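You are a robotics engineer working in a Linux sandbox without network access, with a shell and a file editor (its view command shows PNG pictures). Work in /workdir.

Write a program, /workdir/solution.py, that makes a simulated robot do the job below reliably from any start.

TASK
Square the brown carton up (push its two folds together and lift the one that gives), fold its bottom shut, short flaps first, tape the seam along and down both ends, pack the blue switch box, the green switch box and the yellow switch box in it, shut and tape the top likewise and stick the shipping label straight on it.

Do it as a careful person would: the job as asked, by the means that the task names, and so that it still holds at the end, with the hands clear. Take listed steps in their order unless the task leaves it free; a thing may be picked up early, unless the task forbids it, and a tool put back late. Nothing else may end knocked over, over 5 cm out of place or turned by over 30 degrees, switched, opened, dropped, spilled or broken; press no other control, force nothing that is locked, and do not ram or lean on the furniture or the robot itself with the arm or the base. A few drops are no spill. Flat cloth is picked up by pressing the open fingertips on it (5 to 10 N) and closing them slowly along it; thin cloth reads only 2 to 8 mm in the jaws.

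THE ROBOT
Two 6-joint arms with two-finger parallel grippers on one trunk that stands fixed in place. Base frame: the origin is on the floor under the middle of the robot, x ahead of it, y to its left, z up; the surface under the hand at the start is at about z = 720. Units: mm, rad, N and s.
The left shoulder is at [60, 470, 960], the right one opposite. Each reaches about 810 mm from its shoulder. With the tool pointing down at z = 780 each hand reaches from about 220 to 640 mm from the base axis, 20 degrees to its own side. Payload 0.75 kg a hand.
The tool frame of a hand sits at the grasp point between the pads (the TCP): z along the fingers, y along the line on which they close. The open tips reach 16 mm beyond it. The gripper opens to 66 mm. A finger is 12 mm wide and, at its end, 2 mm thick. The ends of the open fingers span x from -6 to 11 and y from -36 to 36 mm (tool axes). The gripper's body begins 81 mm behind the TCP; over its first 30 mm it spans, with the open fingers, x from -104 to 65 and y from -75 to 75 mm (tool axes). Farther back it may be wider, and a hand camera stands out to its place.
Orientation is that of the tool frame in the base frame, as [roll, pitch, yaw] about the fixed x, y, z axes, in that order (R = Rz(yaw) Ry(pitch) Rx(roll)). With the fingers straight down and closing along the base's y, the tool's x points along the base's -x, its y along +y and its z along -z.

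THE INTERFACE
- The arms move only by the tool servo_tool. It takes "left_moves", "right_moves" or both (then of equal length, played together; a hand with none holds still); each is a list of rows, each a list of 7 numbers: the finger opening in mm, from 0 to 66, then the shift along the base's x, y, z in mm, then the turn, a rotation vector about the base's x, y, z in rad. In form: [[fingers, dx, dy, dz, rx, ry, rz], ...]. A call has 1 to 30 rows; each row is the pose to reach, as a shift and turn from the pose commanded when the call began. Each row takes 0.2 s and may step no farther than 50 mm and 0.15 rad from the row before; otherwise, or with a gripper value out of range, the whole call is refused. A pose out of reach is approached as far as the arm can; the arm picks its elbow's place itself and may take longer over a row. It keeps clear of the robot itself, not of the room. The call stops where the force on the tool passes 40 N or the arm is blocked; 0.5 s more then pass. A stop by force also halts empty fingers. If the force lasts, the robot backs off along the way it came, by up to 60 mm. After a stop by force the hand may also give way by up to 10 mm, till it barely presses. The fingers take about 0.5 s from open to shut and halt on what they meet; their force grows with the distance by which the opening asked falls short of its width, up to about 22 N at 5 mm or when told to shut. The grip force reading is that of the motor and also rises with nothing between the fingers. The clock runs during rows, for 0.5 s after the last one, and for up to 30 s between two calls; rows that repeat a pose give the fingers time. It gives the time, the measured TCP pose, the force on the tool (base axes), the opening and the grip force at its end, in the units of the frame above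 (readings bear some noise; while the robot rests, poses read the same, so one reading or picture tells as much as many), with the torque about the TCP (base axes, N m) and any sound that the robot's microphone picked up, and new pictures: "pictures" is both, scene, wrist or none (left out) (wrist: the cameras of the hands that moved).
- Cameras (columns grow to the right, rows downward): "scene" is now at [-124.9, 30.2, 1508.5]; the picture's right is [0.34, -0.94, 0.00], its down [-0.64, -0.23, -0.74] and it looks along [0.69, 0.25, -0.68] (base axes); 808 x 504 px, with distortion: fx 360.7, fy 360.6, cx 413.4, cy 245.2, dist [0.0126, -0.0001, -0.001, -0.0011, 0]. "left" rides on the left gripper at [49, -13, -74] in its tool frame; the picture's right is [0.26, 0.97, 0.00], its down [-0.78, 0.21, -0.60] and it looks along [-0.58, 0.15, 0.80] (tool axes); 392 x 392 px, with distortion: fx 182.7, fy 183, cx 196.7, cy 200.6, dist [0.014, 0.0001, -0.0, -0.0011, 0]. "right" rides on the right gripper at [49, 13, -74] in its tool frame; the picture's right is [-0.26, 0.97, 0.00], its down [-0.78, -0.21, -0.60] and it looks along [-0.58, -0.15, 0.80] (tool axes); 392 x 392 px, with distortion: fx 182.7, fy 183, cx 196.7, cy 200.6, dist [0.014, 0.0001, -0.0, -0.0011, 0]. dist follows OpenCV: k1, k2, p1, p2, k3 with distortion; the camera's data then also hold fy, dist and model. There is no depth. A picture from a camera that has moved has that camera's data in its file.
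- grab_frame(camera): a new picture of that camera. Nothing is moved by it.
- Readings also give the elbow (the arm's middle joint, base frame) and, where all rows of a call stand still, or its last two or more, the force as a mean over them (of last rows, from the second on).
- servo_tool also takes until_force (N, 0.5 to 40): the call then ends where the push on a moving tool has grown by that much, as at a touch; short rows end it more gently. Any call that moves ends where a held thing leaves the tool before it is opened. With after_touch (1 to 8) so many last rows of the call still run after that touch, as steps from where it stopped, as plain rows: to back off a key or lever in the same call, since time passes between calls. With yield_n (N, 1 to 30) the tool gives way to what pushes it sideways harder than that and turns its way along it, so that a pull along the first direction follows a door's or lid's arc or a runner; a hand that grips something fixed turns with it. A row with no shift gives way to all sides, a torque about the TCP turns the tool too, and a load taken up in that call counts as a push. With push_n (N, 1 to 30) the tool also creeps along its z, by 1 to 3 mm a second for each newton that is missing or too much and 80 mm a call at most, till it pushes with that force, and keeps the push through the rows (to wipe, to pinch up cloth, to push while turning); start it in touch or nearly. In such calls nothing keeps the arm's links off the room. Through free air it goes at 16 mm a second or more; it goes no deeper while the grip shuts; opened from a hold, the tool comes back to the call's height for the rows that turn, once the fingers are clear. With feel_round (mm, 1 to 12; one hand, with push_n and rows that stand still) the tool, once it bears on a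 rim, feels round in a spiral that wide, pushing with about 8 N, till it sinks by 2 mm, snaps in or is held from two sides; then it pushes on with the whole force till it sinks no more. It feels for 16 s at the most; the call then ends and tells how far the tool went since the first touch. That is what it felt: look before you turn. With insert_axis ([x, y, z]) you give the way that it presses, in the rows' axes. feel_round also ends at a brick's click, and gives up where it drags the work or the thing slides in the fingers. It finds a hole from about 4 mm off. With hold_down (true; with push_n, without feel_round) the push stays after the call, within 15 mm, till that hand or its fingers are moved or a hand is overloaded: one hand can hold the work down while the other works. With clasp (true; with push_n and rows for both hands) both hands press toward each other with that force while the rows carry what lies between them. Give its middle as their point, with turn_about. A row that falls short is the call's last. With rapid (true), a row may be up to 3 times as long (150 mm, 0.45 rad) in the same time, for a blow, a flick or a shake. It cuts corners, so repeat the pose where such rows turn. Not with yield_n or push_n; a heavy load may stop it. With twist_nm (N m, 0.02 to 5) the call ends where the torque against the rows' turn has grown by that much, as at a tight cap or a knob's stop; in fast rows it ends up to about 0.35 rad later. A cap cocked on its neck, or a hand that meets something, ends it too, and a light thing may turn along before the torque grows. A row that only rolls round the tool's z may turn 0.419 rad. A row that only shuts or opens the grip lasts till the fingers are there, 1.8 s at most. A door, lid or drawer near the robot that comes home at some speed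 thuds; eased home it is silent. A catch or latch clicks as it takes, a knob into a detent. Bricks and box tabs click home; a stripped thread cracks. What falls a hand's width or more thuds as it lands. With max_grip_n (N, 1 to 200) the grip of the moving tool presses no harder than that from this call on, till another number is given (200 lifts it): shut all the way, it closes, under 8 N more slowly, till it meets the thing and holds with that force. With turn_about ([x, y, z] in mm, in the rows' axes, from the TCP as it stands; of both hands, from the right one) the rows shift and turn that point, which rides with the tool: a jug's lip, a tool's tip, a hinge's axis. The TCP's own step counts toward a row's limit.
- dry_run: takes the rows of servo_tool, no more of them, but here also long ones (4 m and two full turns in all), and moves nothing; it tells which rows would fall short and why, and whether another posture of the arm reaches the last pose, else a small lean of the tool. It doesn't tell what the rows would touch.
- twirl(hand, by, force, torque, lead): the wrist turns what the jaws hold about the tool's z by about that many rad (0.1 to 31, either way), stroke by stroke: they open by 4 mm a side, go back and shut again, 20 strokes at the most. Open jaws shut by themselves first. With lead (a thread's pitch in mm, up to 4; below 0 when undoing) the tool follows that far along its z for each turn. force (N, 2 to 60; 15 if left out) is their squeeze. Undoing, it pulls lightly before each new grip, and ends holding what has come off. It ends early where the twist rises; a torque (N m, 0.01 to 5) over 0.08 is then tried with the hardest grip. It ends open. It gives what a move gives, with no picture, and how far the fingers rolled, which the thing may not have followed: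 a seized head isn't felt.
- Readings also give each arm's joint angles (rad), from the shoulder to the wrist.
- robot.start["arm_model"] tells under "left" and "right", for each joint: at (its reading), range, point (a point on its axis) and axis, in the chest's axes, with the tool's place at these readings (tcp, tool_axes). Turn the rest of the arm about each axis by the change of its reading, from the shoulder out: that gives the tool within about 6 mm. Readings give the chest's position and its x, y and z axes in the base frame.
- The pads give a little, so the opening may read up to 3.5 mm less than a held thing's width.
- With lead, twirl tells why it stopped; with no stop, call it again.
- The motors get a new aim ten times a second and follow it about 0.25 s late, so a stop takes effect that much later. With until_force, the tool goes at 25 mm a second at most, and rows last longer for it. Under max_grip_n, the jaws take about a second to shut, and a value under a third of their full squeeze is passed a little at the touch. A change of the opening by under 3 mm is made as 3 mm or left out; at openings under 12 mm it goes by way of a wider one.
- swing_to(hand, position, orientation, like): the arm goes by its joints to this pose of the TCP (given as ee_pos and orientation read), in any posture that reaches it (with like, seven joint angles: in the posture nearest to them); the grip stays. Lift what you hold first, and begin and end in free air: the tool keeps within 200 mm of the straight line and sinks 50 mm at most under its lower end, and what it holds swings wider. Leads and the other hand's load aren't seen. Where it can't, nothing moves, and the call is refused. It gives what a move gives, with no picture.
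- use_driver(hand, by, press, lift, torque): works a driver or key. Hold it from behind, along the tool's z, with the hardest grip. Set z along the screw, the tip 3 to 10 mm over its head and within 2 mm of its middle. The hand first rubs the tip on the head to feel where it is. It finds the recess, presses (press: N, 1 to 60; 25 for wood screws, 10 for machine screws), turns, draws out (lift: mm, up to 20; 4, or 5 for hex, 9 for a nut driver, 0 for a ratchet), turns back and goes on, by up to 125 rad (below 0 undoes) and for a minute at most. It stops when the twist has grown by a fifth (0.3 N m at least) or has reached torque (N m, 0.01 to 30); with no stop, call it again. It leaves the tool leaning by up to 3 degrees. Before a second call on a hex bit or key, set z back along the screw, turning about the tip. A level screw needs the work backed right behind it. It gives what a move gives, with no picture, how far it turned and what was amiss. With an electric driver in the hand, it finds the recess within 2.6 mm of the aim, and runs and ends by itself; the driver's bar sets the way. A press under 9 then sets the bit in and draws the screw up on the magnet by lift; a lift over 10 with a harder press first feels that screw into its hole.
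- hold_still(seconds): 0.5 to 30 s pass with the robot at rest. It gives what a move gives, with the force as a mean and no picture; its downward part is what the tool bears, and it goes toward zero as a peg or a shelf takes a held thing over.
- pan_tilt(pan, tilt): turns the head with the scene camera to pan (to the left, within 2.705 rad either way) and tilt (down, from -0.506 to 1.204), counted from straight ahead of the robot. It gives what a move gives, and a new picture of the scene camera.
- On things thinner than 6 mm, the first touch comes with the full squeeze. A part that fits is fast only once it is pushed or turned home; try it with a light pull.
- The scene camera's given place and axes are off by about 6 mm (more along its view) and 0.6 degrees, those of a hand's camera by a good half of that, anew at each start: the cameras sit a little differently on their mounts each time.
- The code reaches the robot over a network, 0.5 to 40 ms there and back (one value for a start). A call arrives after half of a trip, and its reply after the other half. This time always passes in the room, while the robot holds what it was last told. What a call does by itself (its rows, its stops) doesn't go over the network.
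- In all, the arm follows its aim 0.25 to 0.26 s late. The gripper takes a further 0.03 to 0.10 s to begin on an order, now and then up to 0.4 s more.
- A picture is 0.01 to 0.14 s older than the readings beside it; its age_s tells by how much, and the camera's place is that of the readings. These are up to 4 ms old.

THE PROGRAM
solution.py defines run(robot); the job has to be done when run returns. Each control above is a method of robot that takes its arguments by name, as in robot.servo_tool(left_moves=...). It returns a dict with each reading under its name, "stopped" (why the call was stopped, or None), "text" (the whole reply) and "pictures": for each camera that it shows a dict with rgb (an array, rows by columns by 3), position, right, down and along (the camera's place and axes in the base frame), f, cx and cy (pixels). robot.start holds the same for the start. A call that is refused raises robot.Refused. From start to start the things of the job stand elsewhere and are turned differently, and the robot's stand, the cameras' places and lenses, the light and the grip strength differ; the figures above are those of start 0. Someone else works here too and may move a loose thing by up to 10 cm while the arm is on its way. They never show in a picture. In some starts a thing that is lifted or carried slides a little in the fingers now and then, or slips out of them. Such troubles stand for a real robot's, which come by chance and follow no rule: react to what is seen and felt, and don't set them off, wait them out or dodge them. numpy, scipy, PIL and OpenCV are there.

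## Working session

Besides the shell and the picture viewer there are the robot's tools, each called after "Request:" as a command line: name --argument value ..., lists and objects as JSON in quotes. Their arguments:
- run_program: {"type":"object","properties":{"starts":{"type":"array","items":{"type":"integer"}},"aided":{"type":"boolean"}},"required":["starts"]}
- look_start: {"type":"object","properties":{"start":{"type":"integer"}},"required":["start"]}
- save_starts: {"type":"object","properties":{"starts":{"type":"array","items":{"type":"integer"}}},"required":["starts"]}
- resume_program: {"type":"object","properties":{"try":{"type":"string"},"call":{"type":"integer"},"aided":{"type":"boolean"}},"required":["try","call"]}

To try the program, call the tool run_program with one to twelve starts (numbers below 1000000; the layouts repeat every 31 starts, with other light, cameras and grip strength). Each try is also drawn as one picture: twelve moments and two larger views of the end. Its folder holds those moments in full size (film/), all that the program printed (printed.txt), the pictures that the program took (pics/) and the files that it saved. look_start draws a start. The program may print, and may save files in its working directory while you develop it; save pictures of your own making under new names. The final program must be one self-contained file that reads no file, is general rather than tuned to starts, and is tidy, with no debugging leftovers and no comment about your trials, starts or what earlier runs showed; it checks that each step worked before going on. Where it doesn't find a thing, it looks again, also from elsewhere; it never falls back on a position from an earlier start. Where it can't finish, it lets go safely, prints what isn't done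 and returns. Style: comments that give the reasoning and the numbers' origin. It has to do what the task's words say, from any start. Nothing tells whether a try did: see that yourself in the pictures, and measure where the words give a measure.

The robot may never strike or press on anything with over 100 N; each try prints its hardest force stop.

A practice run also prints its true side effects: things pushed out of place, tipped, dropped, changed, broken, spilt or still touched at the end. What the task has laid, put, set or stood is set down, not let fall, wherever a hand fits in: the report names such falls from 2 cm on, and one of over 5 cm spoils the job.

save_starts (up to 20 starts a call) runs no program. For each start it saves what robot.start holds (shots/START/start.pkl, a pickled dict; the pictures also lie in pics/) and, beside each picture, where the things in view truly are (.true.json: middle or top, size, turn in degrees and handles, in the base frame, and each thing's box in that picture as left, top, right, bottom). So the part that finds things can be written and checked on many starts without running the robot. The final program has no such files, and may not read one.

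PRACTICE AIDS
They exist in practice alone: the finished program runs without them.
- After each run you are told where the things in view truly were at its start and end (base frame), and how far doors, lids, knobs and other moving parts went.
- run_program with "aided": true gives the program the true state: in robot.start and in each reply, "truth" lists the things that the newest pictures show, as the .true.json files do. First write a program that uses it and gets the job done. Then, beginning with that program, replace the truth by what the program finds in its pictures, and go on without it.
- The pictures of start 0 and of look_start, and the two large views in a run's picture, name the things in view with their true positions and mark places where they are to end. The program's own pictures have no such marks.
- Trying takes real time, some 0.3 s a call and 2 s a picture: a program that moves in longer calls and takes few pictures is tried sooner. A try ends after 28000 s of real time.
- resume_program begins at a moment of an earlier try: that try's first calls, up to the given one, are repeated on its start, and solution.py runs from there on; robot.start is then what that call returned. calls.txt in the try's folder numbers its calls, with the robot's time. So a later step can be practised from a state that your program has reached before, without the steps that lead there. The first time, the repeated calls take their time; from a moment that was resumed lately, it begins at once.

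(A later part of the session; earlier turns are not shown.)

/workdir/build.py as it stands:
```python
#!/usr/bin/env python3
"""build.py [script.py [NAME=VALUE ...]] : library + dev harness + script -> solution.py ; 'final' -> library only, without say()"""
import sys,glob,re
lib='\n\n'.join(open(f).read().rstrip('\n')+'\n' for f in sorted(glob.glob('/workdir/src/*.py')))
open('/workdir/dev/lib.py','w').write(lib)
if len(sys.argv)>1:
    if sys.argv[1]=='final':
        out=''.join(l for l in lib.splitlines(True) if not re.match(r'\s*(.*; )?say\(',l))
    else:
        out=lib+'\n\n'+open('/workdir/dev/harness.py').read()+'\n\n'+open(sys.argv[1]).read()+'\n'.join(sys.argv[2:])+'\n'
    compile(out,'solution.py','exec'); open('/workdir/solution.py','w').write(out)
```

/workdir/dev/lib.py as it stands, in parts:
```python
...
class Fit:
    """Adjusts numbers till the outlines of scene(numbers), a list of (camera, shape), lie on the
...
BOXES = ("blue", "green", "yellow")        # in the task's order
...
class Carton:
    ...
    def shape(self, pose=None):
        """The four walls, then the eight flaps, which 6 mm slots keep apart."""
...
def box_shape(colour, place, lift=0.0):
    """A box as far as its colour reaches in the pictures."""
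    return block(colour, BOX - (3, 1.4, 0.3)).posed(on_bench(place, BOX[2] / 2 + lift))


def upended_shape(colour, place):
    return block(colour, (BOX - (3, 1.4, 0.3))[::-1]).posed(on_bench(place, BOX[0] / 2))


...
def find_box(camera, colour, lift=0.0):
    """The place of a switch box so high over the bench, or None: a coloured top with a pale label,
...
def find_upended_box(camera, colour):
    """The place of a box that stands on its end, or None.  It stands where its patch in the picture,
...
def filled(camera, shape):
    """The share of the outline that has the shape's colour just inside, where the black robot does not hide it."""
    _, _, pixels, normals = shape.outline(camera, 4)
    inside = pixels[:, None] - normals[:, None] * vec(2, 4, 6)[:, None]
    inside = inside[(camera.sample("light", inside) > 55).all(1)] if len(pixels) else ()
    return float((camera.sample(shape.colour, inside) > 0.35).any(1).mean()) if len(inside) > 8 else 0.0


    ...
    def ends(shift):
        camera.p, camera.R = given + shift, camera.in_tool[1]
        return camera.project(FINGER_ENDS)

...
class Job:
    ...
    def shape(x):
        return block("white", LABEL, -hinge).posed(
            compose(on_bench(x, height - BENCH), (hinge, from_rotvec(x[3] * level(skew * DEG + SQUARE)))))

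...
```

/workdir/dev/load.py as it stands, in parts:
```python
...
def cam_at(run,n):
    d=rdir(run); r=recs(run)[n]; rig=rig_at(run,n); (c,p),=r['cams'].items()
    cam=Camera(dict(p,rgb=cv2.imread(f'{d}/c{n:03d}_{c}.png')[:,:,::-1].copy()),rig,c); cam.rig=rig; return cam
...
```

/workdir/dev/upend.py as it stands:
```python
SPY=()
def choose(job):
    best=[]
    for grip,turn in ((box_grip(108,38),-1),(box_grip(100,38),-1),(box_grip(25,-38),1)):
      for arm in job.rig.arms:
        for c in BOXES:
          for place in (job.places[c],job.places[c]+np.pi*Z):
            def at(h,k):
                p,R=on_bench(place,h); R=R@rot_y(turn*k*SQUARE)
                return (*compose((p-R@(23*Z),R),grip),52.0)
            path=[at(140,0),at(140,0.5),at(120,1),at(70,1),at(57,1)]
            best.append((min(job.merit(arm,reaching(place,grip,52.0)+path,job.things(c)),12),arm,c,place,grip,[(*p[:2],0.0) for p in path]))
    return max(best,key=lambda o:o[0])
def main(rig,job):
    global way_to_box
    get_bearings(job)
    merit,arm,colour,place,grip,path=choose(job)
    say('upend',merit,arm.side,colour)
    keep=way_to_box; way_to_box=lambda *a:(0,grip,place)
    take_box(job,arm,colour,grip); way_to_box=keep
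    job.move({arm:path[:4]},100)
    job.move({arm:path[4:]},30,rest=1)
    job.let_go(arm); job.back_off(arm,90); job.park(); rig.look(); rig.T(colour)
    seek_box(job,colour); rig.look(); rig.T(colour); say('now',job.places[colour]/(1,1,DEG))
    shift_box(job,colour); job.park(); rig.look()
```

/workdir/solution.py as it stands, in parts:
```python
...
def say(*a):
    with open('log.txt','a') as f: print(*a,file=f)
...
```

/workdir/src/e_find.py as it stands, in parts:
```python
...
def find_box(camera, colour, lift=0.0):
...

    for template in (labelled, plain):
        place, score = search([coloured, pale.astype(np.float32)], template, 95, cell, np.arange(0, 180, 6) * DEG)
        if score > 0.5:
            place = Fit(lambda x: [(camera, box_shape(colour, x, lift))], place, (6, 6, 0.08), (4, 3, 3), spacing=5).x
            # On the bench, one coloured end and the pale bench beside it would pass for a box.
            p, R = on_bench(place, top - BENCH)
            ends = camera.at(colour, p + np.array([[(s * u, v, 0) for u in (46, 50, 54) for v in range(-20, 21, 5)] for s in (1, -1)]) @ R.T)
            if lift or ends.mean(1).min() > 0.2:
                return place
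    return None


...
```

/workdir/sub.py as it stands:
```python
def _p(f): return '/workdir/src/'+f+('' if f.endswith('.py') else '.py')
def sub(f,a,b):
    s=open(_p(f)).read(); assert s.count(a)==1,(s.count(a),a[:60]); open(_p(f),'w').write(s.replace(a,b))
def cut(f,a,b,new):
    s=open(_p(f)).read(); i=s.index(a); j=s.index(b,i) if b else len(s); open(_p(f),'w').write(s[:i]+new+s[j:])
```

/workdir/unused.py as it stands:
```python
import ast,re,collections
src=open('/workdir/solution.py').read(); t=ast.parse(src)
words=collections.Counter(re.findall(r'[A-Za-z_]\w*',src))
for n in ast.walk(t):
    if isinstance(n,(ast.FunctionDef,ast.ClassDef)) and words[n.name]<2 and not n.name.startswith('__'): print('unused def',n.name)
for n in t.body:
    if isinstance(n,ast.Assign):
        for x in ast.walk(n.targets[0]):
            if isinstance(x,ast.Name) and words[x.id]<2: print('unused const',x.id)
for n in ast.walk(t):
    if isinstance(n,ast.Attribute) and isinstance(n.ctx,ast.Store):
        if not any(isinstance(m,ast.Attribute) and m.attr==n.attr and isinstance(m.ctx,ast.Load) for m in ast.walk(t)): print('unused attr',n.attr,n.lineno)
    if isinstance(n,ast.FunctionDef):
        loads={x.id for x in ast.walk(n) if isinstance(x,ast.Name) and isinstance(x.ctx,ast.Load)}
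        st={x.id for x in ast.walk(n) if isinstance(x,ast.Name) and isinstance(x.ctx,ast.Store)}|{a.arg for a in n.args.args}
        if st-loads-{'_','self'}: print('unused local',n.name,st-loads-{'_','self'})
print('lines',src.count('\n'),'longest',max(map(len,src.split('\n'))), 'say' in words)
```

```bash
cd /workdir && cat dev/t17.py; cat dev/lib.py | head -60; sed -n 143,160p src/e_find.py; sed -n 10,40p src/p_run.py; sed -n 15,45p src/g_survey.py
```

```text
from u7 import *
exec(open('upend.py').read())
for s in (213,218):
    job=job_at(f'119_start{s}',47); o=choose(job); print(o[0],o[1].side,o[2],o[3]/(1,1,DEG))
"""Squares up a flat carton, shuts and tapes its bottom, packs three switch boxes, shuts and tapes its
top and labels it.  STEPS, at the end, lists the job; the sections before it go from geometry, the
arms and the cameras up to the single steps."""
import contextlib
import heapq
import itertools

import cv2
import numpy as np
from scipy.optimize import least_squares
from scipy.spatial.transform import Rotation

cv2.setNumThreads(1)

# ----------------------------------------------------------------------------------------------
# Geometry.  Millimetres, radians and newtons in the base frame; a pose is (point, rotation).
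# ----------------------------------------------------------------------------------------------
X, Y, Z = np.eye(3)
DEG = np.pi / 180
BENCH = 720.0                      # height of the bench top


def vec(*values):
    return np.array(values, float)


def norm(v):
    return float(np.linalg.norm(v))


def unit(v):
    return np.asarray(v, float) / norm(v)


def wrap(angle, period=2 * np.pi):
    return (angle + period / 2) % period - period / 2


def rot_x(a):
    c, s = np.cos(a), np.sin(a)
    return np.array([[1, 0, 0], [0, c, -s], [0, s, c]])


def rot_y(a):
    c, s = np.cos(a), np.sin(a)
    return np.array([[c, 0, s], [0, 1, 0], [-s, 0, c]])


def rot_z(a):
    c, s = np.cos(a), np.sin(a)
    return np.array([[c, -s, 0], [s, c, 0], [0, 0, 1]])


def from_rotvec(v):
    return cv2.Rodrigues(np.asarray(v, float))[0]


def to_rotvec(R):
    return Rotation.from_matrix(R).as_rotvec()

    if score < 0.8:
        return None
    return Fit(lambda x: [(camera, LABEL_SHAPE.posed(on_bench(x)))], place, (5, 5, 0.06), (3, 3, 2), spacing=4).x


def find_thing(camera, name):
    colour = name.split()[-1]
    if colour in BOXES:
        return (find_box if name == colour else find_upended_box)(camera, colour)
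    return {"gun": find_gun, "fallen gun": find_fallen_gun, "label": find_label}[name](camera)


def filled(camera, shape):
    """The share of the outline that has the shape's colour just inside, where the black robot does not hide it."""
    _, _, pixels, normals = shape.outline(camera, 4)
    inside = pixels[:, None] - normals[:, None] * vec(2, 4, 6)[:, None]
    inside = inside[(camera.sample("light", inside) > 55).all(1)] if len(pixels) else ()
    return float((camera.sample(shape.colour, inside) > 0.35).any(1).mean()) if len(inside) > 8 else 0.0
            if step(attempt):
                return
            running = 0
        except Failed as error:
            trouble, running = error, running + 1
            say('   TROUBLE',error)
            job.withdraw(*arms)
            if running == 8:
                break
    raise Failed(trouble)


def get_bearings(job):
    job.places = survey(job.rig)
    job.carton = Carton("lying", job.places.pop("carton"), FOLDED)
    for name in (*BOXES, "gun", "label"):
        if name not in job.places:
            job.places[name] = job.search(name)


def open_carton(job):
    bites = itertools.cycle(BITES)

    def step(_):
        empty_hands(job)
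        for colour in BOXES:
            if colour not in job.places:   # it has slipped while it was set aside
                seek_box(job, colour)
        camera = job.look_round()
        if job.carton.corner < 8 * DEG:
            place = find_flat_carton(camera)

def viewing(spot, R, distance):
    """The pose with this rotation whose camera looks at the spot."""
    return spot - R @ (CAMERA_AT + distance * CAMERA_ALONG), R


def find_parts(camera):
    places = {colour: find_box(camera, colour) for colour in BOXES}
    places["carton"] = find_flat_carton(camera)
    return {name: place for name, place in places.items() if place is not None}


def part_shape(name, place):
    return flat_shape(place) if name == "carton" else box_shape(name, place)


def take_views(rig, arm):
    spot, s, views = VIEW_SPOT[arm.side], SIDE[arm.side], []
    for azimuth, dip, roll, distance in VIEWS:
        R = aim(heading(spot - shoulder(arm.side)) / DEG + s * azimuth, dip, s * roll)
        rig.swing({arm: inverse(arm.side, *viewing(spot, R, distance))}, rest=1)
        views.append(rig.look(arm.side))
    rig.swing({arm: PARKED})
    return views


def find_mount(cameras):
    """What is known of a hand's errors before the things are looked at, and how surely.  Where its
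    camera sits shows in the open fingers' ends, which alone are dark in all its pictures."""
    light = np.percentile([camera.map("light") for camera in cameras], 85, axis=0).astype(np.float32)
    dark = cv2.resize(cv2.GaussianBlur(light, (0, 0), 0.5), None, fx=4, fy=4) < 0.5 * np.median(light)
```

```bash
cd /workdir/dev && cat u7.py; head -30 t16.py; cat ../runs/120_start218/idx.txt | tail -12; grep -n "def " u*.py | head -30
```

```text
from load import *
import lib
def job_at(run,n):
    rig=rig_at(run,n); job=Job(rig)
    for k,v in rig.mem['job'].items():
        if isinstance(v,tuple) and v and isinstance(v[0],str) and v[0]=='Carton':
            c=Carton('lying',(0,0,0)); c.__dict__.update(v[1]); v=c
        setattr(job,k,v)
    return job
if __name__=='__main__':
    job=job_at('099_start129',46)
    print({k:v/(1,1,DEG) for k,v in job.places.items()}, job.carton.place/(1,1,DEG))
    for k,t in job.rig.truth.items(): print(k,t.get('centre'),t.get('yaw'))
    start=job.carton.place
    things = {name: bulk_of(name, place) for name, place in job.places.items()}
    print({name: clearance(placed(FLAT_PRINT, start), shape) for name, shape in things.items()})
    goal=vec(348,-244,-90*DEG)
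    print({name: clearance(placed(FLAT_PRINT, *between(start,goal)), shape) for name, shape in things.items()})
    cam=cam_at('099_start129',46)
    im=overlay(cam,list(things.values())+[job.carton.shape()],2)
    cv2.imwrite('/workdir/v/b.png',im[300:1000,500:1616])
from u7 import *
import lib
lib.say=lambda *a: print('   ',*a)
for spot in ((628,-362,100),(350,30,60),(420,120,10),(330,200,40)):
    job=job_at('118_start213',251); job.places.pop('blue')
    if spot[1]>100: job.places.pop('green'); job.places.pop('yellow')
    job.search=lambda n: vec(spot[0],spot[1],spot[2]*DEG)
    job.begin=lambda p: print('      route',len(route(*[(a,a.plan(q)[0]) for a,q in p.items()][0],job.things()))); job.move=lambda *a,**k: None
    try: tip_over(job,'blue')
    except Failed as e: print(e)
55 1.694 1.011 0.333 0.0 2.231 -1.822 1.04 2.571 -0.368 -0.461 0.0 1.962 0.031 1.47 -0.059
56 1.788 -0.353 -0.454 0.0 1.957 0.003 1.464 0.028 -0.368 -0.463 0.0 1.962 0.031 1.47 -0.059
57 1.788 -0.353 -0.454 0.0 1.957 0.003 1.464 0.028 -0.368 -0.463 0.0 1.962 0.031 1.47 -0.059
58 1.788 -0.353 -0.454 0.0 1.957 0.003 1.464 0.028 -0.368 -0.463 0.0 1.962 0.031 1.47 -0.059
59 1.788 -0.353 -0.454 0.0 1.957 0.003 1.464 0.028 -0.368 -0.463 0.0 1.962 0.031 1.47 -0.059
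60 1.88 0.67 0.387 0.0 1.679 -0.171 1.009 1.183 -0.368 -0.463 0.0 1.962 0.031 1.47 -0.059
61 1.88 0.67 0.387 0.0 1.679 -0.171 1.009 1.183 -0.368 -0.463 0.0 1.962 0.031 1.47 -0.059
62 1.9 0.67 0.389 0.0 1.679 -0.171 1.009 1.183 -0.368 -0.463 0.0 1.962 0.031 1.47 -0.059
63 1.9140000000000001 0.67 0.389 0.0 1.679 -0.171 1.005 1.169 -0.368 -0.463 0.0 1.962 0.031 1.47 -0.059
64 1.9140000000000001 0.67 0.389 0.0 1.679 -0.171 1.005 1.169 -0.368 -0.463 0.0 1.962 0.031 1.47 -0.059
65 1.994 -0.353 -0.457 0.0 1.958 0.003 1.464 0.031 -0.368 -0.463 0.0 1.962 0.031 1.47 -0.059
66 1.994 -0.353 -0.457 0.0 1.958 0.003 1.464 0.031 -0.368 -0.463 0.0 1.962 0.031 1.47 -0.059
u7.py:3:def job_at(run,n):
upend.py:2:def choose(job):
upend.py:8:            def at(h,k):
upend.py:14:def main(rig,job):
```

```bash
cd /workdir && python3 build.py final >/dev/null && cp solution.py final_b.py && python3 build.py dev/upend.py MAXCALL=140 && cd dev && cat > t18.py <<'E'
from u7 import *
import lib
def rep(run,n,colours):
    cam=cam_at(run,n)
    for c in colours:
        p=find_box(cam,c); u=find_upended_box(cam,c)
        def sh(shape,x,sig):
            f=Fit(lambda x:[(cam,shape(c,x))],x,sig,(4,3),spacing=5); return round(f.share,2),round(filled(cam,shape(c,f.x)),2)
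        print(run,n,c,'lying',None if p is None else sh(box_shape,p,(3,3,.03)),'up',None if u is None else sh(upended_shape,u,(3,3,.03)))
for n in (57,64,66):
    rep('120_start213',n,BOXES); rep('120_start218',n,BOXES)
E
time python3 t18.py
```

```text
Traceback (most recent call last):
  File "/workdir/dev/t18.py", line 11, in <module>
    rep('120_start213',n,BOXES); rep('120_start218',n,BOXES)
    ~~~^^^^^^^^^^^^^^^^^^^^^^^^
  File "/workdir/dev/t18.py", line 6, in rep
    p=find_box(cam,c); u=find_upended_box(cam,c)
                         ~~~~~~~~~~~~~~~~^^^^^^^
  File "/workdir/dev/lib.py", line 796, in find_upended_box
    say('      upended?',colour,place/(1,1,DEG),round(score,2))
    ^^^
NameError: name 'say' is not defined

real	0m2.318s
user	0m1.742s
sys	0m0.275s
```

```bash
cd /workdir/dev && sed -i 's/^import lib$/import lib; lib.say=lambda *a: None/' t18.py && time python3 t18.py
```

```text
120_start213 57 blue lying (0.99, 1.0) up (0.57, 0.95)
120_start213 57 green lying (0.68, 0.97) up None
120_start213 57 yellow lying (0.15, 0.66) up (0.85, 1.0)
120_start218 57 blue lying (0.96, 0.99) up (0.96, 1.0)
120_start218 57 green lying (0.44, 0.66) up (0.73, 1.0)
120_start218 57 yellow lying (0.63, 1.0) up None
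120_start213 64 blue lying None up None
120_start213 64 green lying (0.38, 0.76) up None
120_start213 64 yellow lying (0.11, 0.72) up (0.84, 0.92)
120_start218 64 blue lying None up None
120_start218 64 green lying (0.09, 0.6) up (0.77, 0.97)
120_start218 64 yellow lying (0.59, 0.71) up None
120_start213 66 blue lying (1.0, 1.0) up (0.57, 0.95)
120_start213 66 green lying (0.68, 0.98) up None
120_start213 66 yellow lying (0.22, 0.64) up (0.87, 1.0)
120_start218 66 blue lying (0.98, 0.99) up (0.96, 1.0)
120_start218 66 green lying (0.44, 0.66) up (0.73, 1.0)
120_start218 66 yellow lying (0.63, 1.0) up None
real	0m13.575s
user	0m13.505s
sys	0m0.143s
```

```bash
cd /workdir && cat > e.py <<'E'
from sub import *
sub('e_find.py','''            if lift or ends.mean(1).min() > 0.2:
                return place
    return None
''','''            if lift or (ends.mean(1).min() > 0.2 and not stands_on_end(camera, colour, place)):
                return place
    return None


def stands_on_end(camera, colour, lying):
    """Whether a box on its end explains the picture clearly better than one that lies there."""
    share = filled(camera, box_shape(colour, lying))
    place = find_upended_box(camera, colour) if share < 0.8 else None
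    return place is not None and filled(camera, upended_shape(colour, place)) > share + 0.15
''')
E
python3 e.py && python3 build.py dev/upend.py MAXCALL=140 && cd dev && python3 t18.py | grep -v "blue"
```

```text
120_start213 57 green lying (0.68, 0.97) up None
120_start213 57 yellow lying (0.34, 0.85) up (0.85, 1.0)
120_start218 57 green lying None up (0.73, 1.0)
120_start218 57 yellow lying (0.63, 1.0) up None
120_start213 64 green lying (0.38, 0.76) up None
120_start213 64 yellow lying None up (0.84, 0.92)
120_start218 64 green lying None up (0.77, 0.97)
120_start218 64 yellow lying (0.59, 0.71) up None
120_start213 66 green lying (0.68, 0.98) up None
120_start213 66 yellow lying (0.34, 0.84) up (0.87, 1.0)
120_start218 66 green lying None up (0.73, 1.0)
120_start218 66 yellow lying (0.63, 1.0) up None
```

Request:
run_program --starts '[213,218]' --aided true

```text
start 213: the program ran to its end; ended at 105 s after 66 calls; force stops 0; side effects: none; picture: runs/121_start213/film.png
truly, at the start (base frame, mm): brown carton middle [434.0, -159.0, 722.0], turned -97.0 degrees; blue switch box middle [376.0, 0.0, 743.0], turned -171.0 degrees; brown carton inside top [390.0, -154.0, 803.0], turned -97.0 degrees; green switch box middle [452.0, 116.0, 743.0], turned 156.0 degrees; yellow switch box middle [315.0, 151.0, 743.0], turned -92.0 degrees; shipping label middle [583.0, 50.0, 795.0], turned -96.0 degrees; brown carton left bottom flap middle [351.0, -118.0, 728.0], turned to 0.0 degrees (shut 90.0, open 0.0); brown carton front bottom flap middle [344.0, -148.0, 722.0], turned to 0.0 degrees (shut 90.0, open 0.0); brown carton left wall middle [438.0, -129.0, 728.0], turned to 2.0 degrees (shut 90.0, open 0.0); brown carton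 back bottom flap middle [323.0, -306.0, 731.0], turned to 0.0 degrees (shut 90.0, open 0.0); brown carton left top flap middle [525.0, -141.0, 728.0], turned to 0.0 degrees (shut 90.0, open 0.0); brown carton front top flap middle [525.0, -171.0, 722.0], turned to 0.0 degrees (shut 90.0, open 0.0); brown carton back wall middle [414.0, -318.0, 731.0], turned to 178.0 degrees (shut 90.0, open 0.0); brown carton back top flap middle [504.0, -330.0, 731.0], turned to 0.0 degrees (shut 90.0, open 0.0); label feeder middle [609.0, 47.0, 757.0], turned -96.0 degrees
truly, at the end (base frame, mm): blue switch box middle [376.0, 0.0, 743.0], turned -171.0 degrees; brown carton inside top [390.0, -154.0, 803.0], turned -97.0 degrees; green switch box middle [452.0, 116.0, 743.0], turned 156.0 degrees; yellow switch box middle [316.0, 152.0, 777.0], turned -91.0 degrees; shipping label middle [583.0, 50.0, 795.0], turned -96.0 degrees; red tape gun middle [537.0, -568.0, 749.0], turned -6.0 degrees; brown carton right wall middle [410.0, -348.0, 725.0], turned to 2.0 degrees (shut 90.0, open 0.0); brown carton back bottom flap middle [323.0, -306.0, 731.0], turned to 0.0 degrees (shut 90.0, open 0.0); brown carton back wall middle [414.0, -318.0, 731.0], turned to 178.0 degrees (shut 90.0, open 0.0)
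truly, parts that move: brown carton left bottom flap turns from 90 (shut) to 0 (open) degrees: 0 at the start, 0 to 0 on the way, 0 at the end; brown carton front bottom flap turns from 90 (shut) to 0 (open) degrees: 0 at the start, 0 to 0 on the way, 0 at the end; brown carton left wall turns from 90 (shut) to 0 (open) degrees: 2 at the start, 2 to 2 on the way, 2 at the end; brown carton back bottom flap turns from 90 (shut) to 0 (open) degrees: 0 at the start, 0 to 0 on the way, 0 at the end; brown carton left top flap turns from 90 (shut) to 0 (open) degrees: 0 at the start, 0 to 0 on the way, 0 at the end; brown carton front top flap turns from 90 (shut) to 0 (open) degrees: 0 at the start, 0 to 0 on the way, 0 at the end; brown carton back wall turns from 90 (shut) to 0 (open) degrees: 178 at the start, 178 to 178 on the way, 178 at the end; brown carton back top flap turns from 90 (shut) to 0 (open) degrees: 0 at the start, 0 to 0 on the way, 0 at the end

start 218: the program ran to its end; ended at 158 s after 97 calls; force stops 0; side effects: none; picture: runs/121_start218/film.png
truly, at the start (base frame, mm): brown carton middle [375.0, -74.0, 722.0], turned -87.0 degrees; blue switch box middle [446.0, 123.0, 743.0], turned 10.0 degrees; brown carton inside top [331.0, -77.0, 803.0], turned -87.0 degrees; green switch box middle [434.0, 207.0, 743.0], turned 2.0 degrees; yellow switch box middle [428.0, 296.0, 743.0], turned 9.0 degrees; shipping label middle [609.0, 221.0, 795.0], turned -105.0 degrees; brown carton left wall middle [373.0, -44.0, 728.0], turned to 2.0 degrees (shut 90.0, open 0.0); brown carton left bottom flap middle [286.0, -49.0, 728.0], turned to 0.0 degrees (shut 90.0, open 0.0); brown carton front bottom flap middle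 [284.0, -80.0, 722.0], turned to 0.0 degrees (shut 90.0, open 0.0); brown carton left top flap middle [461.0, -39.0, 728.0], turned to 0.0 degrees (shut 90.0, open 0.0); brown carton front top flap middle [466.0, -69.0, 722.0], turned to 0.0 degrees (shut 90.0, open 0.0); brown carton back wall middle [385.0, -234.0, 731.0], turned to 178.0 degrees (shut 90.0, open 0.0); brown carton back bottom flap middle [293.0, -239.0, 731.0], turned to 0.0 degrees (shut 90.0, open 0.0); brown carton back top flap middle [476.0, -229.0, 731.0], turned to 0.0 degrees (shut 90.0, open 0.0); label feeder middle [634.0, 214.0, 757.0], turned -105.0 degrees
truly, at the end (base frame, mm): brown carton middle [375.0, -74.0, 722.0], turned -87.0 degrees; blue switch box middle [446.0, 123.0, 743.0], turned 10.0 degrees; brown carton inside top [331.0, -77.0, 803.0], turned -87.0 degrees; green switch box middle [316.0, 121.0, 743.0], turned -114.0 degrees; yellow switch box middle [428.0, 296.0, 743.0], turned 9.0 degrees; shipping label middle [609.0, 221.0, 795.0], turned -105.0 degrees; red tape gun middle [449.0, -437.0, 749.0], turned -5.0 degrees
truly, parts that move: brown carton left wall turns from 90 (shut) to 0 (open) degrees: 2 at the start, 2 to 2 on the way, 2 at the end; brown carton left bottom flap turns from 90 (shut) to 0 (open) degrees: 0 at the start, 0 to 0 on the way, 0 at the end; brown carton front bottom flap turns from 90 (shut) to 0 (open) degrees: 0 at the start, 0 to 0 on the way, 0 at the end; brown carton left top flap turns from 90 (shut) to 0 (open) degrees: 0 at the start, 0 to 0 on the way, 0 at the end; brown carton front top flap turns from 90 (shut) to 0 (open) degrees: 0 at the start, 0 to 0 on the way, 0 at the end; brown carton back wall turns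 from 90 (shut) to 0 (open) degrees: 178 at the start, 178 to 178 on the way, 178 at the end; brown carton back bottom flap turns from 90 (shut) to 0 (open) degrees: 0 at the start, 0 to 0 on the way, 0 at the end; brown carton back top flap turns from 90 (shut) to 0 (open) degrees: 0 at the start, 0 to 0 on the way, 0 at the end
```

```bash
cd /workdir && cat > e.py <<'E'
from sub import *
sub('e_find.py','if share < 0.8 else None','if share < 0.9 else None')
sub('e_find.py','> share + 0.15','> share + 0.1')
E
python3 e.py && python3 build.py dev/upend.py MAXCALL=140 && cd dev && python3 t18.py | grep  "213.*yellow\|218.*green"; cd ..; python3 build.py final; python3 unused.py; cp solution.py final_b.py; python3 -c "import solution"; grep -c "say(" solution.py; diff final_a.py solution.py | grep -c '^[<>]'
```

```text
120_start213 57 yellow lying None up (0.85, 1.0)
120_start218 57 green lying None up (0.73, 1.0)
120_start213 64 yellow lying None up (0.84, 0.92)
120_start218 64 green lying None up (0.77, 0.97)
120_start213 66 yellow lying None up (0.87, 1.0)
120_start218 66 green lying None up (0.73, 1.0)
unused def run
lines 2673 longest 160 False
0
96
```

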